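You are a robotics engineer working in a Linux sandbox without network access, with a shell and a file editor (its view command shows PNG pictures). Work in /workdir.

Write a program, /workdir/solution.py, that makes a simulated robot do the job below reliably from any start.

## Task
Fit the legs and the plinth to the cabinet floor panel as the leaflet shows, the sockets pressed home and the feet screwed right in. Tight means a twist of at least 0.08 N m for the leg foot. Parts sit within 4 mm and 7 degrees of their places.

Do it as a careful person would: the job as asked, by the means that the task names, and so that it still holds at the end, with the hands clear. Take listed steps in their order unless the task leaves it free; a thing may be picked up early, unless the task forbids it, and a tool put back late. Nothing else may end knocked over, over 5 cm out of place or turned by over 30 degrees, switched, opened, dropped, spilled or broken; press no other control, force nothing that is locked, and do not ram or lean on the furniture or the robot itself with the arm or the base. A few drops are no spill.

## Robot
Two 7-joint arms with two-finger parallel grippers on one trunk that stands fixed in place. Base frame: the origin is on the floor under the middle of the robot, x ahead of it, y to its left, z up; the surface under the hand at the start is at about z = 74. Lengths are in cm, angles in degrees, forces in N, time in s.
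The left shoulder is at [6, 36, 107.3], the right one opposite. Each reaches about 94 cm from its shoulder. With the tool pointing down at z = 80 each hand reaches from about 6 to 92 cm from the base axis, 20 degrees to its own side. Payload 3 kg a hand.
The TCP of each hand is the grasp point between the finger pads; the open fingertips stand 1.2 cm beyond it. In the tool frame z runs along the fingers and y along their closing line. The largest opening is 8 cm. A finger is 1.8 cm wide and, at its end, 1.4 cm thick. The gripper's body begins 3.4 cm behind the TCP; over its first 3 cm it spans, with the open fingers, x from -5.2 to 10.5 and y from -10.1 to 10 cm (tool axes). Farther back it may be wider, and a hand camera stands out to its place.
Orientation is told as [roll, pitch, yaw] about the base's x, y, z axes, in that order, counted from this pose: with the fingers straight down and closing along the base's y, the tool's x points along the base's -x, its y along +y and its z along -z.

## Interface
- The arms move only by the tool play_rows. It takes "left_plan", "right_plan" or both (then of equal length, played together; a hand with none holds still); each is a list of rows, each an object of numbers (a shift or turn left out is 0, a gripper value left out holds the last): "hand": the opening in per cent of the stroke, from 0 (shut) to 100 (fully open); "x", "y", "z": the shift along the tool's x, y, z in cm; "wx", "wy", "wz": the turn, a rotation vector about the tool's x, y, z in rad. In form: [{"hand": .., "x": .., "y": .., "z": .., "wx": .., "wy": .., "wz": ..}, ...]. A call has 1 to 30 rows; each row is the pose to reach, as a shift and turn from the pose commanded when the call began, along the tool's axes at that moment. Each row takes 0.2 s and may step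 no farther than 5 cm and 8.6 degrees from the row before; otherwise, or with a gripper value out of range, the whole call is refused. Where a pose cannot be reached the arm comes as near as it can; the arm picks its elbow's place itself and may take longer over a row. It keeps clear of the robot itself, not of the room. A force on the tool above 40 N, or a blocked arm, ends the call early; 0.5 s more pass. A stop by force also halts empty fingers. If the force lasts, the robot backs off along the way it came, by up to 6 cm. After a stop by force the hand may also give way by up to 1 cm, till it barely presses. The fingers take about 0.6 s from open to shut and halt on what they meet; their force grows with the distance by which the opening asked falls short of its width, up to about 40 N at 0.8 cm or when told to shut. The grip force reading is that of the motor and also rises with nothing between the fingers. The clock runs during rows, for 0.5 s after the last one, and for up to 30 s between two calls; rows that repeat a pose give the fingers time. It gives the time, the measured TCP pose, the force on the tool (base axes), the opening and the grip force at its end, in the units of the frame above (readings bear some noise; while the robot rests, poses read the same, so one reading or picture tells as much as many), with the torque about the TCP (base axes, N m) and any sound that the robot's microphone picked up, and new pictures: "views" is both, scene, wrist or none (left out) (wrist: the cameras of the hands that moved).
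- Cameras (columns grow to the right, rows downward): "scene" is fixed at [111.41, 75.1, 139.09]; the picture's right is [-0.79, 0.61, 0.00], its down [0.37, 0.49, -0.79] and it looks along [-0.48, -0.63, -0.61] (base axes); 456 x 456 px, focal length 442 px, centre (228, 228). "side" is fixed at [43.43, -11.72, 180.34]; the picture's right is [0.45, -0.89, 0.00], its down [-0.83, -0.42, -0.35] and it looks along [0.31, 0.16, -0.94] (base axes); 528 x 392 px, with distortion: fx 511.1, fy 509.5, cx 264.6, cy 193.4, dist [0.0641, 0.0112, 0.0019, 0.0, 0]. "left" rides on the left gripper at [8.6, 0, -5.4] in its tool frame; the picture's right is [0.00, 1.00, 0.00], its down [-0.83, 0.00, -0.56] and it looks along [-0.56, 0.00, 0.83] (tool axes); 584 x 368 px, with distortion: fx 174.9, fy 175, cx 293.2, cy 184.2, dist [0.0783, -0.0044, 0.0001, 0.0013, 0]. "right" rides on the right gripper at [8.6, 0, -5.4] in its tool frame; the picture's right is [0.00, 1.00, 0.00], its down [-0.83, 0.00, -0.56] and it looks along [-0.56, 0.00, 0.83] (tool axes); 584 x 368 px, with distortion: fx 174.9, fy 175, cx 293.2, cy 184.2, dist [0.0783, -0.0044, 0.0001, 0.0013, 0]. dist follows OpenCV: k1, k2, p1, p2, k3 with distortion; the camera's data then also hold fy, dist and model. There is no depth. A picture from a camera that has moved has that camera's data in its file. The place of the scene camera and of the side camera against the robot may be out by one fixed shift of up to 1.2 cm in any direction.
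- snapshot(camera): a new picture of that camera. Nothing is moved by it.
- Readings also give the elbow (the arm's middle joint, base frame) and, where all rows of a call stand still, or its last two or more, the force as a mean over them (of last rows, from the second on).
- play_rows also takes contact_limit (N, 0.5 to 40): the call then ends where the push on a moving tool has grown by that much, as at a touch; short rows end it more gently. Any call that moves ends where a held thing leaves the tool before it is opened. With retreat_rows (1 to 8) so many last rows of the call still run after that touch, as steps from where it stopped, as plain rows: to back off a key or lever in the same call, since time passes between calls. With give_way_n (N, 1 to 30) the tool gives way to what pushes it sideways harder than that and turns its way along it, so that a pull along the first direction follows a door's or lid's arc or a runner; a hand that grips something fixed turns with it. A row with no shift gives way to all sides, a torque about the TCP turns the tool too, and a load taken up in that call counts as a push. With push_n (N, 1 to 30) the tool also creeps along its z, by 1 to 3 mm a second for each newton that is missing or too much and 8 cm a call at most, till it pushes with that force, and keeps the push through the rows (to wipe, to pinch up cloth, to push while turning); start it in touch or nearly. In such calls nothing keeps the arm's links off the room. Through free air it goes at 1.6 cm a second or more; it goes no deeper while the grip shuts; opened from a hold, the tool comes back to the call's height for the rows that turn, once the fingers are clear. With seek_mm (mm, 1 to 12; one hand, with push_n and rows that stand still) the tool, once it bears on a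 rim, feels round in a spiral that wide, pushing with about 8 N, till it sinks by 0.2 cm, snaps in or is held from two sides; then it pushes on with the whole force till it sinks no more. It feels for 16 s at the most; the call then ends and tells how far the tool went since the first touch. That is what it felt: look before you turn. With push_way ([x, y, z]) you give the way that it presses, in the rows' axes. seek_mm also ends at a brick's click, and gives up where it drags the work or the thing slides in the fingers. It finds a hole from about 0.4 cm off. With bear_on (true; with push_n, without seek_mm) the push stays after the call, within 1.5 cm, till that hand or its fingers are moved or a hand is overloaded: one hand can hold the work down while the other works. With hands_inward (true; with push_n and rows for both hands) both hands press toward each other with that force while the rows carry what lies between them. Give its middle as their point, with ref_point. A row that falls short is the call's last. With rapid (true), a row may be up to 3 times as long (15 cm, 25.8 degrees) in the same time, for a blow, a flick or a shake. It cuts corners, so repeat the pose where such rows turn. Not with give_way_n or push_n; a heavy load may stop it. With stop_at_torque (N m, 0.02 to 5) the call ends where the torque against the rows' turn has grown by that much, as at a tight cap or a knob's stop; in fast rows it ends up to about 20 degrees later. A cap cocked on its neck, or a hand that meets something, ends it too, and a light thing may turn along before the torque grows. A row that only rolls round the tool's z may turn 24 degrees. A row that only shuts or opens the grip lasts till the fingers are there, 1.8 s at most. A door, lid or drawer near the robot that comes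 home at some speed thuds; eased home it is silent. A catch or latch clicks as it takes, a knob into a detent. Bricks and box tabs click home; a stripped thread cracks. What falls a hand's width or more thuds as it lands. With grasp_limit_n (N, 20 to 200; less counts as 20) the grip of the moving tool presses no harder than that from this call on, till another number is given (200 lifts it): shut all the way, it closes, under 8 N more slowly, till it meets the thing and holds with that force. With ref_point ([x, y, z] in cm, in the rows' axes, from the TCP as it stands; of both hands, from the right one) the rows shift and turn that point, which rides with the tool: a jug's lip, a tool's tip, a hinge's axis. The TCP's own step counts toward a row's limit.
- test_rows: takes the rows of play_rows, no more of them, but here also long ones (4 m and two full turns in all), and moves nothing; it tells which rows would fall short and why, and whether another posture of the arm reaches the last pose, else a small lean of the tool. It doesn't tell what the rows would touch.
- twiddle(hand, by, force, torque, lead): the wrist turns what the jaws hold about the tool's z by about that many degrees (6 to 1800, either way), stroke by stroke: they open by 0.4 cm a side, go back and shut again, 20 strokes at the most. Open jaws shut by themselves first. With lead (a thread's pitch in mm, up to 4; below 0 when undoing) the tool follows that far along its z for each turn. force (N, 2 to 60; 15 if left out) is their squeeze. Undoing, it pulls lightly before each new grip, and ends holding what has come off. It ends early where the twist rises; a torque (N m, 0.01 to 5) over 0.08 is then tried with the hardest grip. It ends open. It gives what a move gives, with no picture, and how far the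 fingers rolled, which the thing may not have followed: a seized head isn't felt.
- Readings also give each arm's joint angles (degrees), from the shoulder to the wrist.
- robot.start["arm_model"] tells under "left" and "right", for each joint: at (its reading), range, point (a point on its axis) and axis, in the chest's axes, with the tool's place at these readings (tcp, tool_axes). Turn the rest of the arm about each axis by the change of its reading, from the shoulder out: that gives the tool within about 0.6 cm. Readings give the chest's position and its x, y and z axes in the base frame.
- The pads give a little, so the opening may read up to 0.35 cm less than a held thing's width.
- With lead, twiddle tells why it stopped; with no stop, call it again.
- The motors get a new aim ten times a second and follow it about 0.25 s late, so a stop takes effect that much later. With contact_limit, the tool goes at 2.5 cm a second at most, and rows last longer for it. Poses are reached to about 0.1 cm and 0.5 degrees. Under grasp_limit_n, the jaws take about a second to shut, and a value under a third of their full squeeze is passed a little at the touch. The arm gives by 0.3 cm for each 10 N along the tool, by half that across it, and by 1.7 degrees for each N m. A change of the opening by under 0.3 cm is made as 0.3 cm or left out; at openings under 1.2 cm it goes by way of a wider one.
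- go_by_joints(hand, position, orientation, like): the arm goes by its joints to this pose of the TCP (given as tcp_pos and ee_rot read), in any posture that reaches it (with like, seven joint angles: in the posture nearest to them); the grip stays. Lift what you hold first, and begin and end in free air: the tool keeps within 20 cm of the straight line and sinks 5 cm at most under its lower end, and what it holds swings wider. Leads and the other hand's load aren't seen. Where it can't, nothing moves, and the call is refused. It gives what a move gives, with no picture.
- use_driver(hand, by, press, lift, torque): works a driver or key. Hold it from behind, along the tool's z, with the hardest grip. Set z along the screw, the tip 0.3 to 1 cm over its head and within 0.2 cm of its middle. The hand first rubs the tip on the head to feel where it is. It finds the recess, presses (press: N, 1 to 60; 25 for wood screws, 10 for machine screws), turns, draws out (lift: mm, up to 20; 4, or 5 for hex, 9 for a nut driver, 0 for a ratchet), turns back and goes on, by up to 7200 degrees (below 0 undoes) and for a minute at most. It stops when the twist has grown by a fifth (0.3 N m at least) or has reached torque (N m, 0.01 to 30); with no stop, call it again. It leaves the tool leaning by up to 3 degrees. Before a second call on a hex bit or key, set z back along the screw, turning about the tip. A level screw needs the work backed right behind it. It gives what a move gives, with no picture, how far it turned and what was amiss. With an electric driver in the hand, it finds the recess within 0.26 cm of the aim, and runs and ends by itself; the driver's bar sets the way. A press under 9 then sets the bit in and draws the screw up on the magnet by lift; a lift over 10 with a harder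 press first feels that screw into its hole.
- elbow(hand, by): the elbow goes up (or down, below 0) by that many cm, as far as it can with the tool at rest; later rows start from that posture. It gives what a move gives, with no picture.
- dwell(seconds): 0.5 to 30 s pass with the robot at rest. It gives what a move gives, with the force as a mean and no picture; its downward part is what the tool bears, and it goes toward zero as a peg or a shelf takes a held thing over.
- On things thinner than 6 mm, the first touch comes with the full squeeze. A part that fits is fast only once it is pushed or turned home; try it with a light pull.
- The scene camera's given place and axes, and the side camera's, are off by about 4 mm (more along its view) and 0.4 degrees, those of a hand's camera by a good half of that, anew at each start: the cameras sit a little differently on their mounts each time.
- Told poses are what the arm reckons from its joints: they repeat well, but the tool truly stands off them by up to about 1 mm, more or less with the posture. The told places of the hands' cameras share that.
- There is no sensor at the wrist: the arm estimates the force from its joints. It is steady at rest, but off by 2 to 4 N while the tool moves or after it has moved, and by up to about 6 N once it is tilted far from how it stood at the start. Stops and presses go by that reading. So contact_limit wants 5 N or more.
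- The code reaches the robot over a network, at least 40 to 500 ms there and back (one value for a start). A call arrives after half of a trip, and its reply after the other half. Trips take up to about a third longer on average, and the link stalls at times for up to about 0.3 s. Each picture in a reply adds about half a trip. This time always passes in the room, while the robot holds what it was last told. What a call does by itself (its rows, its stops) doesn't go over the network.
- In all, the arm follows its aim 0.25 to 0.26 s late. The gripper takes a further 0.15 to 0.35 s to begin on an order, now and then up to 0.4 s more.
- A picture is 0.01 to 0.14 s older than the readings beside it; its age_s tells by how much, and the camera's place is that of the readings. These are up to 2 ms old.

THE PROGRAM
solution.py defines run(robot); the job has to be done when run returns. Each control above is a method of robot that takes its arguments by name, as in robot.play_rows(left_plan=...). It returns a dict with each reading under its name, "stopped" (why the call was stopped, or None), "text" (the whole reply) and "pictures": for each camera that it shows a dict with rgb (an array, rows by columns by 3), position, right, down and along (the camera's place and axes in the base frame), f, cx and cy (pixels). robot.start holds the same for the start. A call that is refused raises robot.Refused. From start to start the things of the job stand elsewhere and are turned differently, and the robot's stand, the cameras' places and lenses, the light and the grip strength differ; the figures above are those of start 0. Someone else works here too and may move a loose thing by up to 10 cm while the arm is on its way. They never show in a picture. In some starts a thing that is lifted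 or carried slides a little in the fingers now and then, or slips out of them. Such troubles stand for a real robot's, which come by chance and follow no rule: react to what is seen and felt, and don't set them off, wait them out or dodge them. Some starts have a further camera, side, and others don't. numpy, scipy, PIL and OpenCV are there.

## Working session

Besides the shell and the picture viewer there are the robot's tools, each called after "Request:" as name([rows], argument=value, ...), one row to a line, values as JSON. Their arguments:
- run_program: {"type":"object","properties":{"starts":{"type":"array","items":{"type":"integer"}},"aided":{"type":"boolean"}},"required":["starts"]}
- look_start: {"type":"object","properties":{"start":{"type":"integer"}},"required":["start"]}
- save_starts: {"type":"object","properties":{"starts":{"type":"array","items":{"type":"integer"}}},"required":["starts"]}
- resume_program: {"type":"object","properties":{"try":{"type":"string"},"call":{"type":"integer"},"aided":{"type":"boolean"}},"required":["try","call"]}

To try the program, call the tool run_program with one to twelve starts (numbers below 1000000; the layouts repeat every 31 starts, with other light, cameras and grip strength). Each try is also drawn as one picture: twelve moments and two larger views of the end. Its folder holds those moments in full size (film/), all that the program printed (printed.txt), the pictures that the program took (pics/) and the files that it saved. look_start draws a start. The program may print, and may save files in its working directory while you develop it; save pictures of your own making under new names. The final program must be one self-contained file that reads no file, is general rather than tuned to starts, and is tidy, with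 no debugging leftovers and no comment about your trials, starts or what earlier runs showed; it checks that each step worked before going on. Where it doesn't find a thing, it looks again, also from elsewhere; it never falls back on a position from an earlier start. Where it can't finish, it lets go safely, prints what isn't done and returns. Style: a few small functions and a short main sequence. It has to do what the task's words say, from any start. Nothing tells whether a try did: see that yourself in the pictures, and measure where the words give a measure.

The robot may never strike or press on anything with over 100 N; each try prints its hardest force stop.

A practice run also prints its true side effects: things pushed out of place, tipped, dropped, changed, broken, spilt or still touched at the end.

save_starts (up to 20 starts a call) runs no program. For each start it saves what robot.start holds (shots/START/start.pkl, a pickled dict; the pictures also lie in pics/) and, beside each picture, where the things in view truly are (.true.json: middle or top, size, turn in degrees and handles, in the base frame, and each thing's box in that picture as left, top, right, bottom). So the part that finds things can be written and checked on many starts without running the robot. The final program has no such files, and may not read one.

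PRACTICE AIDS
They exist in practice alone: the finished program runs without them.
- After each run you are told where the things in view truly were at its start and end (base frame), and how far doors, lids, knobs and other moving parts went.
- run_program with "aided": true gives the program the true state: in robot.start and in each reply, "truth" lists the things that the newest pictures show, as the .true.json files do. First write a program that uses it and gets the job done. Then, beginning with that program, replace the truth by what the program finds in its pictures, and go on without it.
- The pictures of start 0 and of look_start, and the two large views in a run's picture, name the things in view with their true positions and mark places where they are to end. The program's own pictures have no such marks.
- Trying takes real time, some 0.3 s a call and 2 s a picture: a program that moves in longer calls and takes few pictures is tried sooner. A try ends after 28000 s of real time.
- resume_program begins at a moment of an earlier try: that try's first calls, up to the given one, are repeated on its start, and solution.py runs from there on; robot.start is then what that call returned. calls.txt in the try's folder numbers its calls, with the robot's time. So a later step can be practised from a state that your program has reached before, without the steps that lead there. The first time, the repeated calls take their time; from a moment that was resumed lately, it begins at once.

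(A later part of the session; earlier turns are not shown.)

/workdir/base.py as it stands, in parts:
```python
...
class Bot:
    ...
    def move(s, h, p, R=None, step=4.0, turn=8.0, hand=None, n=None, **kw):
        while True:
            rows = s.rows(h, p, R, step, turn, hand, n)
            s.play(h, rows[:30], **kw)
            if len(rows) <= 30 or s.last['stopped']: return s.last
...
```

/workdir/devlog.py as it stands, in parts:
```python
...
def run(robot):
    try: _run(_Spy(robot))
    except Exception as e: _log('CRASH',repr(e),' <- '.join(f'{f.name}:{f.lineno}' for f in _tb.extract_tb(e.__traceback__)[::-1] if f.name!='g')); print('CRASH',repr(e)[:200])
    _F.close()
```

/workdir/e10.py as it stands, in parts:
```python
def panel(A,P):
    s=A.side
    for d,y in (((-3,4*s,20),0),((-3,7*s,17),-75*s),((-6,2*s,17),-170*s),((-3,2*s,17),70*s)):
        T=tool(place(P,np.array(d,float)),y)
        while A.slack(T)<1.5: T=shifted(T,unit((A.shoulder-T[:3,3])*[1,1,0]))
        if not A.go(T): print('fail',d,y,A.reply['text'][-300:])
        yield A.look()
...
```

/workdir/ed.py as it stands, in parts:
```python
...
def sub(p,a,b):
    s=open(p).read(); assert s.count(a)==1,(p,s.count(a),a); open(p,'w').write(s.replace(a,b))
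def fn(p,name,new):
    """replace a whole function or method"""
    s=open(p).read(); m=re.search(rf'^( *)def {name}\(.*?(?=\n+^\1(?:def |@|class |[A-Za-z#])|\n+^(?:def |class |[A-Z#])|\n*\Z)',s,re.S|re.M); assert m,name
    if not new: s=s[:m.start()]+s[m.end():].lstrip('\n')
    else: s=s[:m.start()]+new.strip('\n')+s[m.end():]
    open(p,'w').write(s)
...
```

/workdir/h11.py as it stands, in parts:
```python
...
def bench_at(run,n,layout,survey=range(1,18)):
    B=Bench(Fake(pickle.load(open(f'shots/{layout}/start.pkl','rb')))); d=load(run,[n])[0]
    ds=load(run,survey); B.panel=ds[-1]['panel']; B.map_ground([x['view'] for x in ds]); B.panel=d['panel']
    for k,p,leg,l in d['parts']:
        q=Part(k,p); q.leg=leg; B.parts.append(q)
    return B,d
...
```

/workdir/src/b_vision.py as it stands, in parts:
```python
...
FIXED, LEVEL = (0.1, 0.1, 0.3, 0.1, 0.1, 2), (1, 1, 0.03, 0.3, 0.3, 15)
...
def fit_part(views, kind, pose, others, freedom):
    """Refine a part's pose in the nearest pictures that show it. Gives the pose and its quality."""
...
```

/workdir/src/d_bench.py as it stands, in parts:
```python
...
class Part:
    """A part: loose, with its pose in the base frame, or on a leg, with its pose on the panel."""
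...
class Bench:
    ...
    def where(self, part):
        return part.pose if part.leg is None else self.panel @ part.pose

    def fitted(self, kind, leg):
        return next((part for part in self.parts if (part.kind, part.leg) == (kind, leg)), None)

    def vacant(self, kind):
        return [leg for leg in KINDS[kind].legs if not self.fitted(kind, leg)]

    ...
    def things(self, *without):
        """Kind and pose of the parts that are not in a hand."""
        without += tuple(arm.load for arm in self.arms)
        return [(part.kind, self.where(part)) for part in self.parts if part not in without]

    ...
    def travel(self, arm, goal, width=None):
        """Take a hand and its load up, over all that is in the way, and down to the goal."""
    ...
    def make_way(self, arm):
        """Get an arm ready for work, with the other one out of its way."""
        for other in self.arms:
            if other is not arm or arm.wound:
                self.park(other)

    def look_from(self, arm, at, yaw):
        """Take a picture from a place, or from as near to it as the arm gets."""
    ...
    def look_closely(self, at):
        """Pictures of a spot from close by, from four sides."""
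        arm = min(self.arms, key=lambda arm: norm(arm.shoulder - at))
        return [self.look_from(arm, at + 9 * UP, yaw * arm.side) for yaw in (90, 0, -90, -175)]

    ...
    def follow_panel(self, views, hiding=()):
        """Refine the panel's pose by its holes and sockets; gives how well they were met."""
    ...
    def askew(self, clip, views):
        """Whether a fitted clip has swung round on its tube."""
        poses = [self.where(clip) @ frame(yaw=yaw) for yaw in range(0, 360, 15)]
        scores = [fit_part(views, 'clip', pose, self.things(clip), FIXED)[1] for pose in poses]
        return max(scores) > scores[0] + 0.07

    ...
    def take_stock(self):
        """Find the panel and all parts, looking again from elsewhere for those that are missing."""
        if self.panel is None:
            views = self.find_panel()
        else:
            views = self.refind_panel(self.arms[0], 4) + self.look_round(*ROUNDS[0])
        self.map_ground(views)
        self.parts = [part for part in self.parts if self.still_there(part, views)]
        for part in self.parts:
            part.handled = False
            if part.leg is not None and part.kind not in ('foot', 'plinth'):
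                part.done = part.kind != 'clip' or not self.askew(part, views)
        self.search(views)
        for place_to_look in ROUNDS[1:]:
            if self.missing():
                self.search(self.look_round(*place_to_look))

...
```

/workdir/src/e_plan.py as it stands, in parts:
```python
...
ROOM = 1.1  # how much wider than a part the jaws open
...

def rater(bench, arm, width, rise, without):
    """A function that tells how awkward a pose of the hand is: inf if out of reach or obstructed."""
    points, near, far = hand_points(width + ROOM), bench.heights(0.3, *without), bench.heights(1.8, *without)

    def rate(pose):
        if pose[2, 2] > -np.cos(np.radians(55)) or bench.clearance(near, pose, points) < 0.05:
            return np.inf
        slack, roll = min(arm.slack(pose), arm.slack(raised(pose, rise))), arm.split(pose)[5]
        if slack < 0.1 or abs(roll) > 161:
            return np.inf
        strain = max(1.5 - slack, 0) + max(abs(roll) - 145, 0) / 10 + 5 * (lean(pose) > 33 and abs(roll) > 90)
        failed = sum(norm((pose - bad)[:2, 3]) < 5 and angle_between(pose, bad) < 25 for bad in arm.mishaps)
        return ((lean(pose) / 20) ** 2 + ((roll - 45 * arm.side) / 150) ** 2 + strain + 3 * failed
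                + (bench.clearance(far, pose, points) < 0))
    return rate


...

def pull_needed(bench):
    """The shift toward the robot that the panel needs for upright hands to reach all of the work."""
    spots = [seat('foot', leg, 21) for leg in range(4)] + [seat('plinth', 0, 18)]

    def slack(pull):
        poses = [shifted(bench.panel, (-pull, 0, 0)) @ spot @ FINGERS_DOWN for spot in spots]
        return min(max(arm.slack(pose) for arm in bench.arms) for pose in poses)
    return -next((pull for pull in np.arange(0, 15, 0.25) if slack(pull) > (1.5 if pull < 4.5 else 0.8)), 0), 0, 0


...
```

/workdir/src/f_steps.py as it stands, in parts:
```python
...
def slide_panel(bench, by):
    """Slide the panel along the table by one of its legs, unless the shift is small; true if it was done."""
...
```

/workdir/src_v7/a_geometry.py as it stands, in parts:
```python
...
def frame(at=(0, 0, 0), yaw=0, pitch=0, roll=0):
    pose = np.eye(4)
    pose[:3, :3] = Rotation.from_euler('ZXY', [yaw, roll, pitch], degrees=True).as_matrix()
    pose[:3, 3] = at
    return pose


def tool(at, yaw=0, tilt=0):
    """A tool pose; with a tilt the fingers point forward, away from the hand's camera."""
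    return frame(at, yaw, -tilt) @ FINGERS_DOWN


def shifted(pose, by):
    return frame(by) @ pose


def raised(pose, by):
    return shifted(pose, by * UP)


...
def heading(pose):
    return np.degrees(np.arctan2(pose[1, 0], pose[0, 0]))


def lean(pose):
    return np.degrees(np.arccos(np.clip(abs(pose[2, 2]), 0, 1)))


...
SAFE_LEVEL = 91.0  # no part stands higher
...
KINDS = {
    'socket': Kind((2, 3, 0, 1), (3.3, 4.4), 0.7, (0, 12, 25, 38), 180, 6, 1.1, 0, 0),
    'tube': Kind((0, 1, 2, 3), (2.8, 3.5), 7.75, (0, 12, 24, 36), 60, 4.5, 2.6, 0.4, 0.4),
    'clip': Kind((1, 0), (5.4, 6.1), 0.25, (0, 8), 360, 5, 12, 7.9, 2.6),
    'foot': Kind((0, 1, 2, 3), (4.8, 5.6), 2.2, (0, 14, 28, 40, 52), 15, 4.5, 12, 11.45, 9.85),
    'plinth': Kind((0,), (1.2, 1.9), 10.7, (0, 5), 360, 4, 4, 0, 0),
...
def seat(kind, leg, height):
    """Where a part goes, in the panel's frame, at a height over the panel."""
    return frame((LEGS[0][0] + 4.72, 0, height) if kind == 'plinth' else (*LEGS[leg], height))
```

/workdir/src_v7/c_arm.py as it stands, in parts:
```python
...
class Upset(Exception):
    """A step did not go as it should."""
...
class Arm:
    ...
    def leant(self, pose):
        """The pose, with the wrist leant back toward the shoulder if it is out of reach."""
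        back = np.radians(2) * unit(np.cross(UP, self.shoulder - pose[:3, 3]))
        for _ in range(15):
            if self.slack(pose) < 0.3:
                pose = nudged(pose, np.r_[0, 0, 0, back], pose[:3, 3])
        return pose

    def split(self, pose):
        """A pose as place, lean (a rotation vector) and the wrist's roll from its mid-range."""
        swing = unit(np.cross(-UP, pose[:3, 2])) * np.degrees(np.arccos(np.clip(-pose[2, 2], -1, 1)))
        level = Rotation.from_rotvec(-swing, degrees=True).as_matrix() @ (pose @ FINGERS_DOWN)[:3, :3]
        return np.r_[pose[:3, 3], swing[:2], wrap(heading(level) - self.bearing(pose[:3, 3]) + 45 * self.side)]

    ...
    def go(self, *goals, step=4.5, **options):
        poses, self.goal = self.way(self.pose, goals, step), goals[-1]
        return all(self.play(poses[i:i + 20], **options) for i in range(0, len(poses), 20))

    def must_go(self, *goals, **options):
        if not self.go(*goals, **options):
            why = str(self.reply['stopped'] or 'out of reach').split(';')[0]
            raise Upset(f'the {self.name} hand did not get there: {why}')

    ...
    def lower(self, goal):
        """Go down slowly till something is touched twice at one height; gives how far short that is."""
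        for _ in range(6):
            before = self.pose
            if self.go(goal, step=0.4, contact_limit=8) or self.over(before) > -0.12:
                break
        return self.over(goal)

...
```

```bash
cd /workdir && cat src/f_steps.py; cat devlog.py; cat ed.py; cat xg.py
```

```text
# ---------------------------------------------------------------- taking and carrying

def approach(bench, arm, part, grasp, grip=None):
    """Bring the open hand over a part, looking at it on the way down, and go down to the grasp."""
    long = part.kind == 'plinth'  # only a picture from higher up shows both its ends
    height = max(20 if long else HOVER, SAFE_LEVEL + 2 - (bench.where(part) @ grasp)[2, 3])
    arm.widths = grip or KINDS[part.kind].grip
    bench.make_way(arm)
    views = [bench.look_across(arm, part.pose @ grasp)] if (part.kind, part.leg) == ('tube', None) else []
    bench.travel(arm, arm.leant(raised(bench.where(part) @ grasp, height)), width=arm.widths[1] + ROOM)
    for _ in range(4):
        view = arm.look()
        if bench.sight(part, view, views) < 0.5 and height < HOVER + 2:
            break
        views, height = views + [view] * long, HOVER
        arm.must_go(raised(bench.where(part) @ grasp, HOVER), step=1.2)
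    goal = bench.where(part) @ grasp
    arm.must_go(shifted(goal, 4 * unit(UP - goal[2, 1] * goal[:3, 1])), step=1.2)  # square to the closing line
    if arm.lower(goal) > 0.6:
        raise Upset(f'the hand met something on its way down to a {part.kind}')


def pick(bench, arm, part, grasp, grip=None):
    part.handled = True
    approach(bench, arm, part, grasp, grip)
    arm.grip(0)
    if not arm.holds():
        raise Upset(f'the jaws did not close on a {part.kind} as they should')
    part.pose, part.leg, part.done = bench.where(part), None, False
    miss = place(inv(arm.pose), (part.pose @ grasp)[:3, 3]) * (1, 0, 1)
    arm.load, arm.held = part, shifted(inv(grasp), miss)
    arm.must_go(raised(arm.pose, 3.2), step=0.8)


def check_plinth(arm, view):
    """See that the plinth has not slid down or tipped in the jaws; the camera looks along its top."""
    sags = 14.5 - place(inv(arm.pose @ arm.held), plinth_top(view))[:, 2]
    arm.held = arm.held @ frame(-np.clip(sags.mean(), -0.5, 3) * UP)
    if sags.max() > 0.9:
        raise Upset('the plinth has slid in the jaws')


def check_load(bench, arm, view):
    """Measure how the part sits in the jaws, where it may have slid down or aside."""
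    kind, before = arm.load.kind, arm.pose @ arm.held
    others = bench.things() + arm.fingers()

    def best(shape, starts, freedom, pivot, reaches=(0.4, 0.3, 0.2, 0.2)):
        def measure(at, reach):
            return [edges(view, shape, at, reach, others + [(kind, at)] * (shape != kind), rows=330)]
        return max((fit(measure, start, freedom, pivot, reaches, fewest=12) for start in starts),
                   key=lambda found: found[1] - 0.1 * norm((before - found[0])[:3, 3]))
    jaws = frame(arm.pose[:3, 3], heading(arm.pose @ frame(yaw=90)) - 90)
    play, slides = (0.06, 0.1, 0.15, 0.1, 0.7, 0.2), np.arange(0, 2.5, 0.3)
    pose, quality = best(kind, [raised(before, -slid) for slid in slides[::2]], play, jaws)
    if quality < 0.75 and kind == 'socket':  # held by the corners of its boss, it may have twisted
        other = best(kind, [pose @ frame(yaw=turn) for turn in range(-30, 31, 6)], (*play[:5], 5), jaws)
        pose, quality = other if other[1] > quality + 0.08 else (pose, quality)
    if quality < 0.7 and kind != 'tube':
        starts = [shifted(before, aside * jaws[:3, 0] - slid * UP) for aside in np.arange(-1, 1.1, 0.25) for slid in slides]
        other = best(kind, starts, (0.12, *play[1:]), jaws, (0.2, 0.15, 0.1, 0.1))
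        pose, quality = other if other[1] > quality + 0.2 * (kind != 'clip') else (pose, quality)
    if kind == 'tube':
        pose = raised(pose, (before - pose)[2, 3])
        starts = [raised(pose, -slid) @ frame(yaw=turn) for slid in slides[::2] for turn in range(0, 60, 12)]
        end = best('spigot', starts, (0.1, 0.1, 0.3, 0, 0, 8), None)[0]
        pose = raised(pose, (end - pose)[2, 3]) @ frame(yaw=heading(end) - heading(pose))
    if quality > 0.5:
        arm.held = inv(arm.pose) @ pose
    return quality


def line_up(bench, arm, leg):
    """Carry the load over its leg and sight both. Gives the hand's pose with the load at height 0."""
    kind = arm.load.kind
    low = KINDS[kind].entry + KINDS[kind].hover
    height = max(low, SAFE_LEVEL + 1 - PANEL_TOP) if kind in ('tube', 'plinth') else low

    def origin():
        turn = seat_rater(bench, arm, kind, leg)(inv(arm.held))[1]
        return bench.panel @ seat(kind, leg, 0) @ frame(yaw=turn) @ inv(arm.held)
    refound = False
    for _ in range(5):
        before, hover = bench.panel, raised(origin(), height)
        if kind == 'tube':  # so that the spigot does not show against the dark socket
            hover = shifted(hover, hover[:3, 0] * (-4, -4, 0))
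        bench.travel(arm, arm.leant(hover))
        view, hiding = arm.look(), [(kind, arm.pose @ arm.held)]
        if not arm.holds():
            raise Upset(f'a {kind} has slipped out of the jaws')
        if kind == 'plinth':
            check_plinth(arm, view)
        elif height == low:
            check_load(bench, arm, view)
        if bench.follow_panel([view], hiding) < 0.5 and not refound:
            bench.refind_panel(arm)
            refound = True
        elif height == low and norm(bench.panel - before) < 1:
            return shifted(origin(), bench.tube_top_offset(view, leg, hiding) * (kind in ('clip', 'foot')))
        height = low
    raise Upset(f'a {kind} could not be lined up with its place')


def let_go(arm):
    """Open the jaws and draw the hand straight up."""
    arm.ease()
    arm.grip(min(arm.width + 1.4, 8))
    arm.load = None
    arm.go(arm.leant(raised(arm.pose, 5)), step=1.2)


def put_back(bench, arm):
    """Set the load down where it was taken; a tube goes on a free spot, and the plinth beside its stand."""
    part = arm.load
    if part.kind == 'tube':
        cost, pose = landing(part, inv(arm.held), set_down_spots(bench, part), rater(bench, arm, arm.width, HOVER, []))
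        part.pose = pose if cost < np.inf else part.pose
    spot = part.pose @ frame((-6 * (part.kind == 'plinth'), 0, 0)) @ inv(arm.held)
    bench.travel(arm, arm.leant(raised(spot, 6)))
    arm.lower(raised(spot, TABLE - TRAY_TOP))
    let_go(arm)


def slide_panel(bench, by):
    """Slide the panel along the table by one of its legs, unless the shift is small; true if it was done."""
    tops = [bench.fitted('foot', leg) or bench.fitted('tube', leg) or bench.fitted('socket', leg) for leg in (2, 3, 0, 1)]
    handle = next((top for top in tops if top and top.done), None)
    if norm(by) < 1.4 or not handle:
        return False
    arm, grasp = upright_grasp(bench, handle, [grasp for grasp, _ in grasps(handle.kind) if lean(grasp) < 1])
    approach(bench, arm, handle, grasp)
    arm.grip(0)
    arm.go(shifted(arm.pose, by), step=0.4)
    bench.panel = shifted(bench.panel, by)
    let_go(arm)
    bench.refind_panel(arm)
    return True


def take_tube_away(bench, part):
    """Lift a bare tube off its leg if only that keeps the hands from a fallen part; true if it was done."""
    for leg in range(4):
        tube, bare = bench.fitted('tube', leg), not bench.fitted('clip', leg) and not bench.fitted('foot', leg)
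        if tube and bare and turning_move(bench, part, tube):
            arm, grasp = upright_grasp(bench, tube, [grasp for grasp, _ in grasps('tube')])
            pick(bench, arm, tube, grasp)
            put_back(bench, arm)
            return True
    return False


def turn_over(bench, kind):
    """Make room round a part that no hand can fit as it lies, or set it down more upright on a free spot."""
    for part in sorted(bench.loose(kind), key=lambda part: part.pose[2, 2]):
        if slide_panel(bench, room_needed(bench, part)):
            return
        move = turning_move(bench, part) or take_tube_away(bench, part) and turning_move(bench, part)
        if move:
            arm, grasp, grip, pose = move
            pick(bench, arm, part, grasp, grip)
            part.pose = pose
            put_back(bench, arm)
            return
    raise Upset(f'no {kind} was found that a hand can bring to its place')


# ---------------------------------------------------------------- fitting

def sink(arm, origin, height):
    """Go straight down till the load is at a height or bears; gives the height reached."""
    arm.lower(raised(arm.pose, height - arm.over(origin)))
    return arm.over(origin)


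def feel_way(arm, origin):
    """Feel round for the opening with the load on its rim; gives the height reached."""
    arm.press(8, seek_mm=6)
    return arm.over(origin)


def seat_socket(arm, origin):
    """Press till the pegs snap in. Once they are in the holes, the socket must not be lifted."""
    if sink(arm, origin, 0.7) > 1.8:
        return False
    arm.sounds = ''
    for _ in range(4):
        arm.press(30, give_way_n=3)
        entered = arm.over(origin) < 0.6
        if entered and 'snap' not in arm.sounds:
            arm.go(raised(arm.pose, -0.3), raised(arm.pose, -0.3))
        arm.ease()
        if 'snap' in arm.sounds:
            return True
        if entered:
            arm.grip(arm.width + 1)
            arm.go(raised(arm.pose, 0.2))
            arm.grip(0)
        else:
            feel_way(arm, origin)
    if arm.over(origin) < 0.8:
        let_go(arm)
        raise Stuck('a socket does not snap home')
    return False


def seat_tube(arm, origin):
    """Lower the tube; while it bears on the socket, turn it to and fro till the spigot drops in."""
    def turned(angle):
        return nudged(arm.pose, np.radians([0, 0, 0, 0, 0, angle]), (arm.pose @ arm.held)[:3, 3])
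    for sweep in (9, -18, 40, -40, -22):
        if sink(arm, origin, 0.2) < 1.4:
            break
        angles = np.linspace(0, sweep, int(abs(sweep) / 1.5) + 1)
        arm.press(6, [turned(angle) for angle in angles], stop_at_torque=0.15)
        if arm.reply['stopped']:
            arm.go(turned(-2 * np.sign(sweep)))
    arm.press(12)
    return arm.over(origin) < 1.2


def seat_clip(arm, origin):
    """Take the ring down the tube as far as the hand can follow; it slides the rest by itself.

    Once the ring is over the tube it must not be lifted, or it may take the tube along.
    """
    if sink(arm, origin, 10.5) > 11.4:
        feel_way(arm, origin)
        arm.ease()
    if arm.over(origin) > 11.6:
        return False
    if sink(arm, origin, KINDS['clip'].release) > 9:
        arm.press(10, [arm.pose] * 5, give_way_n=3)
    return True


def seat_foot(arm, origin):
    """Stand the stud in the mouth of the thread."""
    return sink(arm, origin, 11.1) < 11.7 or feel_way(arm, origin) < 11.7


def seat_plinth(arm, origin):
    """Slide the channels down over the clips' tabs till the plinth stands on the panel.

    What is met above the channels' mouths is not felt round on, for that would turn the clips.
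    """
    if 0.7 < sink(arm, origin, -0.7) < 2.7:
        feel_way(arm, origin)
        sink(arm, origin, -0.7)
    return arm.over(origin) < 0.7


SEATERS = {'socket': seat_socket, 'tube': seat_tube, 'clip': seat_clip, 'foot': seat_foot, 'plinth': seat_plinth}


def put_on(bench, arm, leg):
    """Fit the load to a leg, let go and see that it sits there."""
    part, spec = arm.load, KINDS[arm.load.kind]
    for _ in range(3):
        origin = line_up(bench, arm, leg)
        arm.must_go(arm.leant(raised(origin, spec.entry + 3)), step=1.2)
        arm.lower(raised(origin, spec.entry + 0.6))
        if SEATERS[part.kind](arm, origin):
            part.leg, part.pose = leg, seat(part.kind, leg, spec.release if part.kind == 'foot' else spec.home)
            let_go(arm)
            if not bench.inspect(arm, part):
                raise Upset(f'a {part.kind} does not sit in its place')
            part.handled, part.done = False, part.kind not in FINISHERS
            return
        arm.ease()
        arm.must_go(arm.leant(raised(origin, spec.entry + 3)), step=0.8)
    raise Upset(f'a {part.kind} did not go into its place')


def fit_parts(bench, kind):
    while bench.vacant(kind):
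        slide_panel(bench, pull_needed(bench))
        move = next_move(bench, kind)
        if move.cost == np.inf:
            turn_over(bench, kind)
            raise Upset(f'a {kind} lay badly')
        pick(bench, move.arm, move.part, move.grasp)
        put_on(bench, move.arm, move.leg)


def screw_in(bench, foot):
    """Turn a foot in till it is tight, and see that it has gone right down."""
    slide_panel(bench, pull_needed(bench))
    arm, grasp = upright_grasp(bench, foot, [tool(2.9 * UP, yaw) for yaw in range(0, 360, 15)])
    approach(bench, arm, foot, grasp)
    tight = any(arm.screw() for _ in range(6))
    let_go(arm)
    if not tight:
        raise Upset('a foot does not come tight')
    before, foot.pose = foot.pose, seat('foot', foot.leg, KINDS['foot'].home)
    foot.done = bench.inspect(arm, foot)
    if not foot.done:
        foot.pose = before
        raise Upset('a foot is tight but not right down')


def centre_plinth(bench, plinth):
    """Shift the plinth along, its clips swinging with it, till its ends are flush with the panel's sides."""
    arm, grasp = upright_grasp(bench, plinth, [grasp for grasp, _ in grasps('plinth')])
    for _ in range(5):
        offset = bench.plinth_offset(arm, plinth)
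        plinth.done = abs(offset) < 0.16
        if plinth.done:
            return
        approach(bench, arm, plinth, grasp)
        arm.grip(0)
        arm.go(shifted(arm.pose, -offset * bench.panel[:3, 1]), step=0.1)
        let_go(arm)
    raise Stuck('the plinth does not come to the middle')


FINISHERS = {'foot': screw_in, 'plinth': centre_plinth}


# ---------------------------------------------------------------- the job

PATIENCE = 8  # how often one stage of the work may go wrong


def assemble(bench):
    """Go through the leaflet, from wherever the work stands."""
    bench.take_stock()
    for kind, spec in KINDS.items():
        fit_parts(bench, kind)
        for part in (bench.fitted(kind, leg) for leg in spec.legs):
            if kind in FINISHERS and not part.done:
                FINISHERS[kind](bench, part)


def clear_hands(bench):
    """Set down what a hand still holds, and park both hands."""
    for arm in sorted(bench.arms, key=lambda arm: -norm(arm.pose - arm.rest)):
        with contextlib.suppress(Upset, arm.robot.Refused):
            if arm.load and arm.holds():
                arm.ease()
                put_back(bench, arm)
        with contextlib.suppress(Upset, arm.robot.Refused):
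            if arm.load or arm.pose[2, 3] < SAFE_LEVEL + 2:
                let_go(arm)
            bench.park(arm)


def run(robot):
    bench, troubles = Bench(robot), Counter()
    while max(troubles.values(), default=0) < PATIENCE:
        try:
            assemble(bench)
            break
        except Stuck as trouble:
            print(f'Stopping: {trouble}.')
            break
        except (Upset, ValueError, robot.Refused) as trouble:
            print(f'Trouble: {trouble}.')
            troubles[bench.undone()] += 1
            for arm in bench.arms:
                arm.mishaps.append(arm.goal)
        finally:
            clear_hands(bench)
    print(f'Not done: {bench.undone()}.' if bench.undone() else 'The legs and the plinth are fitted.')


# ---- development only: keep every picture with the truth, log the steps
import pickle as _pickle, sys as _sys, traceback as _tb
np.set_printoptions(precision=2,suppress=True,linewidth=200)
_LOG=[]; _F=open('log.txt','w'); _T=open('truth.txt','w'); _S={'truth':[],'t':0,'n':0}
_KIND={'leg socket':'socket','leg tube':'tube','plinth clip':'clip','leg foot':'foot','plinth':'plinth','cabinet floor panel':'panel'}
_MID={'socket':(0,0,.75),'tube':(0,0,5.8),'clip':(.86,0,.7),'foot':(0,0,1.75),'plinth':(-.45,0,7.25),'panel':(0,0,-.9)}
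def _log(*a): print(f"{_S['t']:.0f}s #{_S['n']}",*a,file=_F,flush=True)
def _truth(r):
    t=r.get('truth'); t=(t['things'] if isinstance(t,dict) else t)
    if t:
        _S['truth']=t; print(_S['n'],_S['t'],[(_KIND.get(x['name']),x['centre'],x['yaw'],x['tilt']) for x in t],file=_T,flush=True)
def _err(kind,pose):
    c=place(pose,np.array(_MID[kind],float)); T=[t for t in _S['truth'] if _KIND.get(t['name'])==kind]
    if not T: return ''
    t=min(T,key=lambda t:norm(t['centre']-c)); per={'socket':180,'tube':60,'foot':1e-9}.get(kind,360)
    return f"err{c-t['centre']} yaw{wrap(heading(pose)-t['yaw']-90,per):.1f} lean{lean(pose):.1f}/{t['tilt']}"
class _Spy:
    def __init__(s,r): s._r=r; s.start=r.start; s.Refused=r.Refused
    def __getattr__(s,name):
        def call(**k):
            r=getattr(s._r,name)(**k); _S['n']+=1; _S['t']=r.get('time_s',_S['t']); _truth(r)
            extra={a:b for a,b in r.items() if 'joints allow' not in a and 'stops so' not in a and not a.startswith(('left_','right_','chest','time_s','text','pictures','stopped','truth','taken','every row'))}
            if r['stopped'] or extra or 'push_n' in k or _sys._getframe(2).f_code.co_name=='grip':
                h=k.get('hand') or ('left' if 'left_plan' in k else 'right')
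                _log('   ',_sys._getframe(2).f_code.co_name.replace('<genexpr>','go'),{a:b for a,b in k.items() if a not in('left_plan','right_plan','push_way','hand')},r.get(h+'_tcp_pos'),'F',r.get(h+'_ft_force'),'w',r.get(h+'_gripper_width'),(r['stopped'] or '').replace('the force on the tool changed by as much as was asked','dF').replace('stopped in ','').replace('the force on the tool','F')[:42],str(extra)[:420] if extra else '')
            return r
        return call
def _look(self):
    r=self.robot.snapshot(camera=self.name); p=dict(r['pictures'][self.name]); v=View(p,self.camera)
    p['rgb']=cv2.imencode('.png',p['rgb'])[1]
    tag=_sys._getframe(1).f_code.co_name.strip('<>'); _LOG.append(0); b=_S.get('bench')
    _pickle.dump(dict(tag=tag,hand=self.name,pic=p,pose=self.pose,width=self.width,truth=r.get('truth'),mount=self.camera.mount,white=self.camera.white,time=_S['t'],
        load=self.load and self.load.kind,held=self.held,panel=b.panel,parts=[(q.kind,q.pose,q.leg,q is self.load) for q in b.parts]),open(f'v{len(_LOG):03d}_{tag}.pkl','wb'))
    return v
Arm.look=_look
def _wrap(owner,name,after):
    f=getattr(owner,name) if owner else globals()[name]
    def g(*a,**k):
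        try: r=f(*a,**k)
        except Upset as e:
            if not hasattr(e,'told'): e.told=1; _log('UPSET',e,' <- '.join(f.name for f in _tb.extract_tb(e.__traceback__)[::-1] if f.name!='g'))
            raise
        m=after(r,*a)
        if m: _log(name,m)
        return r
    setattr(owner,name,g) if owner else globals().__setitem__(name,g)
def _near(arm): return ' '.join(f"{_KIND.get(t['name'])}{np.array(t['centre'])}y{t['yaw']:.0f}t{t['tilt']}" for t in _S['truth'] if _KIND.get(t['name']) and norm((t['centre']-arm.pose[:3,3])[:2])<3.5)
_wrap(Bench,'__init__',lambda r,b,*a:_S.update(bench=b))
_wrap(Bench,'find_panel',lambda r,b,*a:_err('panel',b.panel))
_wrap(Bench,'refind_panel',lambda r,b,*a:_err('panel',b.panel))
_wrap(Bench,'follow_panel',lambda r,b,*a:f'v{len(_LOG)} q{r:.2f} '+_err('panel',b.panel))
_wrap(Bench,'search',lambda r,b,*a:f'v{len(_LOG)} missing {b.missing()} '+' '.join(f'{p.kind}{middle(p.kind,p.pose).round(1)}'+(f'L{np.degrees(np.arccos(p.pose[2,2])):.0f}' if p.pose[2,2]<.996 else '') for p in b.parts if p.leg is None))
_wrap(Bench,'sight',lambda r,b,part,*a:f'v{len(_LOG)} moved {r:.2f} '+_err(part.kind,b.where(part)))
_wrap(Bench,'sits',lambda r,b,part,*a:(part.leg is not None or r<.7) and f'v{len(_LOG)} {part.kind} {part.leg} q{r:.2f} '+_err(part.kind,b.where(part)))
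_wrap(Bench,'inspect',lambda r,b,arm,part:f'{r} {part.kind} {part.leg} '+_near(arm))
_wrap(None,'next_move',lambda r,b,*a:'none' if r.cost==np.inf else f'{r.part.kind} {b.where(r.part)[:3,3]} -> leg {r.leg} {r.arm.name} tilt {lean(r.grasp):.0f} cost {r.cost:.1f}')
_wrap(None,'turning_move',lambda r,b,p,*a:'none' if not r else f'{r[0].name} pick lean {lean(p.pose@r[1]):.0f} grip {r[2][1]} to {r[3][:3,3]} over {lean(r[3]):.0f} lean {lean(r[3]@r[1]):.0f}'+' WITHOUT'*len(a))
_wrap(None,'slide_panel',lambda r,b,by:r and f'{np.array(by)}')
_wrap(None,'check_load',lambda r,b,arm,*a:f'v{len(_LOG)} {arm.load.kind} q{r:.2f} w{arm.width} '+_err(arm.load.kind,arm.pose@arm.held))
_wrap(None,'check_plinth',lambda r,arm,*a:f'v{len(_LOG)} w{arm.width} '+_err('plinth',arm.pose@arm.held))
def _toff():
    T=_S['truth']; P=[t for t in T if _KIND.get(t['name'])=='panel']; L=[t for t in T if t['name']=='plinth']; S=[t['centre'] for t in T if _KIND.get(t['name']) in('socket','tube','foot') and P and t['centre'][0]>P[0]['centre'][0]]
    if not(P and L): return ''
    w=frame(yaw=P[0]['yaw']+90)[:3,1]
    return f"true {w@(np.array(L[0]['centre'])-P[0]['centre']):.2f} by legs({len(S)}) {w@(np.array(L[0]['centre'])-np.mean(S,0)):.2f} clips {[t['yaw']-P[0]['yaw'] for t in T if _KIND.get(t['name'])=='clip']}"
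_wrap(Bench,'plinth_offset',lambda r,*a:f'v{len(_LOG)} {r:.2f} '+_toff())
_wrap(Bench,'askew',lambda r,*a:f'{r}')
_wrap(None,'sink',lambda r,arm,o,*a:f'h{r:.2f} off{(arm.pose-o)[:2,3]}')
_wrap(None,'feel_way',lambda r,*a:f'h{r:.2f}')
_wrap(Bench,'travel',lambda r,b,arm,g,*a:(_S.get('joints') or g is arm.rest) and f"{arm.name} {g[:3,3]} {arm.reply[arm.name+'_joint angles']}")
_wrap(None,'assemble',lambda r,*a:'done')
_wrap(None,'put_back',lambda r,b,arm:_near(arm))
_skip=set(); _fit_parts=fit_parts
class _End(Stuck): pass
def fit_parts(bench,kind):
    if kind in _skip: raise _End('test over')
    _fit_parts(bench,kind)
_run=run
def run(robot):
    try: _run(_Spy(robot))
    except Exception as e: _log('CRASH',repr(e),' <- '.join(f'{f.name}:{f.lineno}' for f in _tb.extract_tb(e.__traceback__)[::-1] if f.name!='g')); print('CRASH',repr(e)[:200])
    _F.close()
import re
def sub(p,a,b):
    s=open(p).read(); assert s.count(a)==1,(p,s.count(a),a); open(p,'w').write(s.replace(a,b))
def fn(p,name,new):
    """replace a whole function or method"""
    s=open(p).read(); m=re.search(rf'^( *)def {name}\(.*?(?=\n+^\1(?:def |@|class |[A-Za-z#])|\n+^(?:def |class |[A-Z#])|\n*\Z)',s,re.S|re.M); assert m,name
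    if not new: s=s[:m.start()]+s[m.end():].lstrip('\n')
    else: s=s[:m.start()]+new.strip('\n')+s[m.end():]
    open(p,'w').write(s)
g,v,c,b,e,f=[f'/workdir/src/{n}.py' for n in('a_geometry','b_vision','c_arm','d_bench','e_plan','f_steps')]; d='/workdir/devlog.py'


# ---- dev: let one socket, one tube and one clip go during the carry
_rng=None; _todo={}; _line_up=line_up
_skip.add('foot')
def line_up(bench,arm,leg):
    global _rng
    if not _rng:
        _rng=np.random.default_rng(int(abs(bench.panel[0,3])*1000)); _todo.update(socket=int(_rng.integers(1,5)),tube=int(_rng.integers(1,5)),clip=int(_rng.integers(1,3)))
    kind=arm.load.kind; _todo[kind]=_todo.get(kind,0)-1
    if _todo[kind]==0:
        turn=seat_rater(bench,arm,kind,leg)(inv(arm.held))[1]
        goal=arm.leant(raised(bench.panel@seat(kind,leg,0)@frame(yaw=turn)@inv(arm.held),17))
        st={'n':0}
        def play(poses,width=None,**o):
            rows=arm.rows(poses,0); st['n']+=1
            if st['n']==1:
                k=int(_rng.integers(len(poses)//4,max(len(poses)-2,len(poses)//4+1))); _log('drop',kind,k,len(poses),poses[k][:3,3])
                for r in rows[arm.name+'_plan'][k:k+4]: r['hand']=min((arm.width+1)/.08,100)
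            arm.note(arm.robot.play_rows(**rows)); return True
        arm.play=play; bench.travel(arm,goal); del arm.play; arm.grip(0)
    return _line_up(bench,arm,leg)
_run2=run
def run(robot):
    import io
    with contextlib.redirect_stdout(io.StringIO()) as o: _run2(robot)
    print(o.getvalue().strip().split('\n')[-1])
```

```bash
cd /workdir && cp -r src src_v8
cat h11.py; echo ----; cat h36.py; echo ----; cat h65.py; echo ----; cat h66.py; echo; cat L.py; ls runs | tail -20
```

```text
"""rebuild the bench at a logged view"""
from L import *
class Fake:
    def __init__(s,st): s.start=st
def bench_at(run,n,layout,survey=range(1,18)):
    B=Bench(Fake(pickle.load(open(f'shots/{layout}/start.pkl','rb')))); d=load(run,[n])[0]
    ds=load(run,survey); B.panel=ds[-1]['panel']; B.map_ground([x['view'] for x in ds]); B.panel=d['panel']
    for k,p,leg,l in d['parts']:
        q=Part(k,p); q.leg=leg; B.parts.append(q)
    return B,d
if __name__=='__main__':
  ims=[]
  for run,n,lay in (('024_start12',80,12),('024_start10',93,10)):
    B,d=bench_at(run,n,lay); H=B.heights(.3)
    ims.append(cv2.resize(np.clip((H-73)*25,0,255).astype('u1'),None,fx=2,fy=2,interpolation=0))
    print(run,B.panel[:3,3],[(p.leg) for p in B.parts if p.kind=='foot'])
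    for leg in range(4):
        if B.fitted('foot',leg): continue
        for arm in B.arms:
            at=seat_rater(B,arm,'foot',leg); G=[(g,at(g)[0]) for g,c in grasps('foot')]
            print(' leg',leg,arm.name,'seat ok',sum(c<np.inf for g,c in G),end=' ')
            for p in B.parts:
                if p.kind=='foot' and p.leg is None:
                    r=rater(B,arm,'foot',HOVER,p); print('pick ok',sum(r(p.pose@g)<np.inf for g,c in G),'both',sum(r(p.pose@g)+c<np.inf for g,c in G),end=' ')
            print()
  sheet(ims,2,'o.png',1)
----
"""planning rehearsal of the whole job from each layout's survey"""
from h11 import *
import multiprocessing as mp
def job(run):
    lay=int(run.split('start')[1])%31
    B,d=bench_at(run,18,lay)
    if B.missing(): B.parts=[]; B.look_closely=lambda at: []; B.search([x["view"] for x in load(run,range(1,18))])
    B.panel=shifted(B.panel,(-pull_needed(B),0,0)); out=f"{lay}"
    for kind in KINDS:
        out+=' |'
        while B.vacant(kind):
            m=next_move(B,kind)
            if m.cost==np.inf: return out+' NONE'
            m.part.leg,m.part.pose=m.leg,seat(kind,m.leg,KINDS[kind].release if kind=='foot' else KINDS[kind].home)
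            out+=f' {m.cost:.0f}'+(f'/{lean(m.grasp):.0f}' if lean(m.grasp)>15 else '')
    return out
if __name__=='__main__':
    seen={}
    for r in sorted(glob.glob('runs/0[23]*')):
        if glob.glob(r+'/v018_*') and glob.glob(r+'/v001_look_from*'): seen[int(r.split('start')[1])%31]=r[5:]
    with mp.Pool(2) as p:
        for r in p.imap(job,seen.values()): print(r,flush=True)
----
"""why no pinch, at a logged view: run view layout kind"""
from h11 import *
run,n,kind=sys.argv[1],int(sys.argv[2]),sys.argv[3]
B,d=bench_at(run,n,int(run.split('start')[1])%31)
for P in B.loose(kind):
    T=true_near(d,kind,P.pose[:3,3])[1]; print(middle(kind,P.pose),heading(P.pose),lean(P.pose),T['centre'],T['yaw'],T['tilt'],place(inv(B.panel),P.pose[:3,3])); H=B.heights(.3,P); R=[]
    for arm in B.arms:
        for g,cst,w in pinches(P):
            pose=P.pose@g; pts=hand_points(w+ROOM); q=place(pose,pts); cl=q[:,2]-H[B.MAP.cells(q)]; j=cl.argmin()
            sl=min(arm.slack(pose),arm.slack(raised(pose,HOVER))); roll=arm.split(pose)[5]
            R.append((min(cl[j]-.05,0)+min(sl-.1,0)+min(161-abs(roll),0)/10,arm.name,cl[j],pts[j],sl,roll,lean(pose),w,cst,H[B.MAP.cells(q)][j]))
    R.sort(key=lambda r:-r[0]); print(P.kind,len(R),sum(r[0]==0 for r in R))
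    for r in R[:3]: print(f'   {r[1]} clear {r[2]:.1f} at {r[3]} vs {r[9]:.1f} slack {r[4]:.1f} roll {r[5]:.0f} lean {r[6]:.0f} w{r[7]} cost {r[8]:.1f}')
    im=cv2.resize(np.clip((H-73)*25,0,255).astype('u1'),None,fx=2,fy=2,interpolation=0)[::-1,::-1]
----
"""heading of fitted clips from the inspection picture"""
from L import *
import multiprocessing as mp,re
def job(x):
    run,n,leg=x; d=load(run,[n])[0]; v=d['view']; nxt=load(run,[n+1]); panel=nxt[0]['panel'] if nxt else d['panel']
    P=panel@seat('clip',leg,2.6); O=[(k,p if l is None else panel@p) for k,p,l,ld in d['parts'] if not(k=='clip' and l==leg)]
    try: T=true_near(d,'clip',P[:3,3])[1]
    except ValueError: return
    if norm(T['centre']-P[:3,3])>2: return
    true=wrap(T['yaw']+90-heading(panel))
    F=[fit_part([v],'clip',P@frame(yaw=y),O,(.1,.1,.1,.1,.1,8)) for y in range(-45,46,9)]
    p,q=max(F,key=lambda f:f[1])
    return run,n,leg,round(true,1),round(wrap(heading(p)-heading(panel)),1),round(float(q),2)
J=[]
for f in sorted(glob.glob('runs/0[23]*/log.txt')):
    if f>'runs/027':
        for m in re.finditer(r'sits v(\d+) clip (\d)',open(f).read()):
            if glob.glob(f'{f[:-8]}/v{int(m.group(1)):03d}_inspect.pkl'): J.append((f[5:-8],int(m.group(1)),int(m.group(2))))
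with mp.Pool(2) as p: R=[r for r in p.map(job,J,2) if r]
t=np.array([r[3] for r in R]); e=np.array([r[4]-r[3] for r in R]); print(len(R),'true',np.percentile(abs(t),[50,90,97,100]),'err',np.percentile(abs(e),[50,90,97,100]),'q',np.percentile([r[5] for r in R],[0,10,50]))
for r in R:
    if abs(r[3])>3.5 or abs(r[4]-r[3])>3: print(*r)

"""load pictures logged by devlog"""
from dev import *
exec(src('a','b','c','d','e','f'))
def load(run,nums=None):
    fs=sorted(glob.glob(f'/workdir/runs/{run}/v*_*.pkl')); last={}
    out=[]
    for f in fs:
        n=int(f.split('/')[-1][1:4]); d=pickle.load(open(f,'rb')); last[d['hand']]=(d['mount'],d['white'])
        if nums is None or n in nums:
            d=rd(f); d['n']=n; out.append(d)
    cams={}
    for h,(m,w) in last.items(): cams[h]=Camera(); cams[h].mount=m; cams[h].white=w
    for d in out: d['view']=View(d['pic'],cams[d['hand']])
    return out
def known(d,without_load=True):
    return [(k,p if leg is None else d['panel']@p) for k,p,leg,isload in d['parts'] if not isload]
def fingers(d): return [('finger', d['pose'] @ frame(yaw=yaw) @ frame((0, d['width'] / 2, 0))) for yaw in (0, 180)]
def true_near(d,kind,at):
    T=[tpose(t,frame)[1:]+(t,) for t in things(d['truth']) if KIND.get(t['name'])==kind]
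    return min(T,key=lambda x:norm(x[0][:3,3]-at))
034_start383
034_start392
035_start403
035_start404
035_start406
035_start409
035_start410
035_start413
036_start405
036_start407
036_start408
036_start411
036_start412
036_start414
037_start405
037_start415
037_start416
037_start417
037_start418
037_start419
```

```bash
cd /workdir && export OMP_NUM_THREADS=1 && python3 - <<'E'
from ed import *
sub(e,'''def rater(bench''','''def pokes(way):
    """Poses of the shut hand, in a clip's frame, with the fingertips at the end of its tab; each with its cost."""
    for skew, tilt, aside, flip in itertools.product(range(-45, 46, 15), (26, 34, 42), (-0.8, -0.4, 0, 0.4, 0.8), (0, 1)):
        sign = 1 - 2 * flip
        pose = tool((3.62, -way, 0.8), 90 * way + skew + 180 * flip, sign * tilt) @ frame((0.9 * sign, aside, -1.2))
        yield pose, abs(skew) / 30 + abs(aside)


def rater(bench''')
sub(e,'''def pull_needed(bench''','''def poking_move(bench, clip, turn):
    """The arm and the poses that push a fitted clip's tab round by a turn, if any hand gets at it."""
    moves, way = [], np.sign(turn)
    arc = [bench.where(clip) @ frame(yaw=yaw) for yaw in np.linspace(-12 * way, turn, 4)]
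    for arm in bench.arms:
        rate = rater(bench, arm, -ROOM, 3, [clip])
        moves += [(cost + max(rate(at @ poke) for at in arc[::3]), arm, [at @ poke for at in arc])
                  for poke, cost in pokes(way)]
    cost, *move = min(moves, key=lambda move: move[0])
    return move if cost < np.inf else None


def pull_needed(bench''')
E
cat > h67.py <<'E'
"""can a clip's tab be poked, in each layout"""
from h11 import *
import multiprocessing as mp
def job(run):
    lay=int(run.split('start')[1])%31
    B,d=bench_at(run,18,lay)
    B.panel=shifted(B.panel,pull_needed(B)); out=f"{lay} {B.panel[:2,3].round(0)} {heading(B.panel):.0f}"
    B.parts=[p for p in B.parts if p.kind in('foot','plinth')]
    for kind in ('socket','tube','clip'):
        for leg in KINDS[kind].legs: B.parts.append(Part(kind,seat(kind,leg,KINDS[kind].home),leg))
    P0=B.panel
    for extra in (0,3):
      B.panel=shifted(P0,(-extra,0,0)); out+=' ||'
      for leg in (0,1):
        c=B.fitted('clip',leg)
        for off in (12,-12,35,-35):
            c.pose=seat('clip',leg,2.6)@frame(yaw=off); m=poking_move(B,c,-np.clip(off,-30,30))
            out+=' '+(f'{m[0].name[0]}{lean(m[1][0]):.0f}' if m else '---')
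        c.pose=seat('clip',leg,2.6); out+=' |'
    return out
if __name__=='__main__':
    seen={}
    for r in sorted(glob.glob('runs/0[23]*')):
        if glob.glob(r+'/v018_*') and glob.glob(r+'/v001_look_from*'): seen[int(r.split('start')[1])%31]=r[5:]
    with mp.Pool(2) as p:
        for r in p.imap(job,seen.values()): print(r,flush=True)
E
time python3 h67.py
```

```text
10 [68. 10.] -2 || l26 --- l26 --- | --- r34 l26 r34 | || l26 l26 l26 l26 | l26 r26 l26 r26 |
12 [67.  7.] -4 || l26 --- l26 --- | --- r26 l26 r26 | || l26 l26 l26 l26 | l26 r26 l26 r26 |
13 [69. 14.] -6 || l34 --- l34 --- | --- --- l34 r34 | || l26 l26 l26 l26 | l26 r26 l26 r26 |
14 [67.  8.] -3 || l26 --- l26 --- | l42 r26 l26 r26 | || l26 l26 l26 l26 | l26 r26 l26 r26 |
16 [70. 13.] -0 || l26 --- l26 --- | l42 --- l26 --- | || l26 l26 l26 l26 | l26 --- l26 r26 |
17 [67.  8.] 2 || l26 --- l26 --- | l42 --- l26 r34 | || l26 l26 l26 --- | l26 r26 l26 r26 |
19 [68.  9.] -11 || l34 --- l34 --- | l42 r26 l42 r26 | || l26 l26 l26 l26 | l26 r26 l26 r26 |
2 [68. 11.] 0 || l26 --- l26 --- | l42 r34 l26 r34 | || l26 l26 l26 l26 | l26 r34 l26 r26 |
3 [69. 11.] -0 || l26 --- l26 --- | l42 r34 l26 r34 | || l26 l26 l26 l26 | l26 r34 l26 r26 |
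5 [69. 14.] -3 || l26 --- l26 --- | l42 --- l26 r34 | || l26 l26 l26 l26 | l26 r26 l26 r26 |
7 [68.  8.] -2 || l26 --- l26 --- | l42 r34 l26 r26 | || l26 l26 l26 l26 | l26 r26 l26 r26 |
9 [68.  7.] -4 || l26 --- l26 --- | l42 r26 l34 r26 | || l26 l26 l26 l26 | l26 r26 l26 r26 |
0 [69. 11.] 4 || l26 --- l26 --- | --- --- l26 r34 | || l26 l26 l26 --- | l26 r34 l26 r34 |
1 [70. 13.] -0 || l26 --- l26 --- | l42 --- l26 r34 | || l26 l26 l26 l26 | l26 --- l26 r26 |
4 [67.  7.] 1 || l26 --- l26 --- | l42 r26 l26 r26 | || l26 l26 l26 --- | l26 r26 l26 r26 |
11 [68.  7.] 1 || l26 --- l26 --- | l42 --- l34 r34 | || l26 l26 l26 --- | l26 r26 l26 r26 |
15 [68.  8.] 0 || l26 --- l26 l26 | l42 --- l26 r34 | || l26 l26 l26 l26 | l26 r26 l26 r26 |
6 [69. 10.] 5 || l26 --- l26 --- | --- --- l26 r34 | || l26 l26 l26 --- | l26 r34 l26 r34 |
8 [67.  7.] -2 || l26 --- l26 --- | l42 r26 l26 r26 | || l26 l26 l26 l26 | l26 r26 l26 r26 |
18 [67.  7.] 3 || l26 --- l26 --- | l42 --- l26 r26 | || l26 l26 l26 --- | l26 r26 l26 r26 |
20 [68. 10.] 6 || l26 --- l26 --- | l42 --- l26 r34 | || l26 l26 l26 --- | l26 r34 l26 r34 |
21 [68.  9.] -5 || l26 --- l26 l26 | l42 r26 l26 r26 | || l26 l26 l26 l26 | l26 r26 l26 r26 |
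22 [69. 12.] 0 || l26 --- l26 --- | l42 r34 l26 r34 | || l26 l26 l26 l26 | l26 r34 l26 r26 |
23 [68.  8.] -0 || l26 --- l26 --- | --- r34 l26 r34 | || l26 l26 l26 --- | l26 r26 l26 r26 |
24 [70. 14.] 2 || l26 --- l26 --- | l42 --- l26 --- | || l26 l26 l26 l26 | l26 r34 l26 r34 |
25 [69. 17.] -0 || l26 --- l26 l26 | l26 --- l26 --- | || l26 l26 l26 l26 | l26 --- l26 l42 |
26 [71. 19.] -1 || l34 --- l26 --- | --- --- l26 --- | || l26 l26 l26 l26 | l26 --- l26 r34 |
27 [67.  7.] 1 || l26 --- l26 l26 | --- r26 l26 r26 | || l26 l26 l26 l26 | l26 r26 l26 r26 |
28 [68.  8.] -0 || l26 --- l26 l26 | l42 --- l26 r26 | || l26 l26 l26 l26 | l26 r26 l26 r26 |
29 [69. 15.] -9 || l26 l42 l34 --- | l42 r34 l26 r34 | || l26 l26 l26 l26 | l26 r26 l26 r26 |
30 [68.  9.] -0 || l26 --- l26 --- | --- r34 l26 r34 | || l26 l26 l26 --- | l26 r26 l26 r26 |
real	0m25.838s
user	0m45.288s
sys	0m2.357s
```

```bash
cd /workdir && export OMP_NUM_THREADS=1 && python3 - <<'E'
from ed import *
fn(b,'askew','''
    def clip_turn(self, clip):
        """How far a fitted clip has swung round on its tube, seen from both sides."""
        home, at = seat('clip', clip.leg, KINDS['clip'].home), self.where(clip)[:3, 3]
        views = [self.look_from(self.nearest_arm(at), (*at[:2], SAFE_LEVEL + 2), yaw) for yaw in (90, -90)]
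        if self.follow_panel(views) < 0.4:
            raise Upset('the panel is not where it was')
        fits = [fit_part(views, 'clip', self.panel @ home @ frame(yaw=yaw), self.things(clip), (*FIXED[:5], 8))
                for yaw in range(0, 360, 9)]
        turn = heading(inv(self.panel) @ max(fits, key=lambda found: found[1])[0])
        clip.pose = home @ frame(yaw=turn)
        return turn
''')
sub(b,'''    def fitted(self''','''    def nearest_arm(self, at):
        return min(self.arms, key=lambda arm: norm(arm.shoulder - at))

    def fitted(self''')
sub(b,'''        arm = min(self.arms, key=lambda arm: norm(arm.shoulder - at))
        return [self.look_from(arm, at + 9''','''        arm = self.nearest_arm(at)
        return [self.look_from(arm, at + 9''')
sub(b,'''                part.done = part.kind != 'clip' or not self.askew(part, views)''','''                part.done = part.kind != 'clip' or not self.vacant('plinth')''')
sub(f,'''def screw_in(''','''def square_clip(bench, clip):
    """Push a clip's tab round with the fingertips till it points to the green edge."""
    for _ in range(10):
        turn = bench.clip_turn(clip)
        clip.done = abs(turn) < 5.5
        if clip.done:
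            return
        if move := poking_move(bench, clip, -np.clip(turn, -40, 40)):
            arm, (start, *arc) = move
            bench.make_way(arm)
            bench.travel(arm, arm.leant(raised(start, 3)), width=0)
            if arm.lower(start) < 0.3:
                arm.go(*arc, step=0.3)
                arm.go(*arc[::-1], start)
            arm.must_go(arm.leant(raised(arm.pose, 3)), step=1.2)
        elif not slide_panel(bench, limited(bench, (-2.5, 0, 0))):
            return


def screw_in(''')
sub(f,"FINISHERS = {'foot'","FINISHERS = {'clip': square_clip, 'foot'")
E
grep -n "askew" src/*.py devlog.py; cat h65.py | head -3; grep -n "turning_move none\|UPSET" runs/037_start419/log.txt | head -5; ls runs/037_start419 | tail -3
```

```text
src/e_plan.py:30:        askew = line[2] + line[:2].min() * (part.kind in ('socket', 'clip'))
src/e_plan.py:32:            yield grasp, 15 * askew + 4 * max(back, back ** 2), np.ceil(2 * width) / 2
devlog.py:69:_wrap(Bench,'askew',lambda r,*a:f'{r}')
"""why no pinch, at a logged view: run view layout kind"""
from h11 import *
run,n,kind=sys.argv[1],int(sys.argv[2]),sys.argv[3]
59:272s #134 UPSET a socket has slipped out of the jaws line_up <- line_up <- put_on <- fit_parts <- fit_parts <- assemble
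90:494s #214 UPSET a tube has slipped out of the jaws line_up <- line_up <- put_on <- fit_parts <- fit_parts <- assemble
145:734s #328 UPSET the right hand did not get there: stopped in row 12 (right hand): the held thing left the tool must_go <- travel
169:905s #391 UPSET a tube lay badly fit_parts <- fit_parts <- assemble
220:1125s #496 UPSET a clip has slipped out of the jaws line_up <- line_up <- put_on <- fit_parts <- fit_parts <- assemble
v249_look_from.pkl
v250_look_from.pkl
v251_look_from.pkl
```

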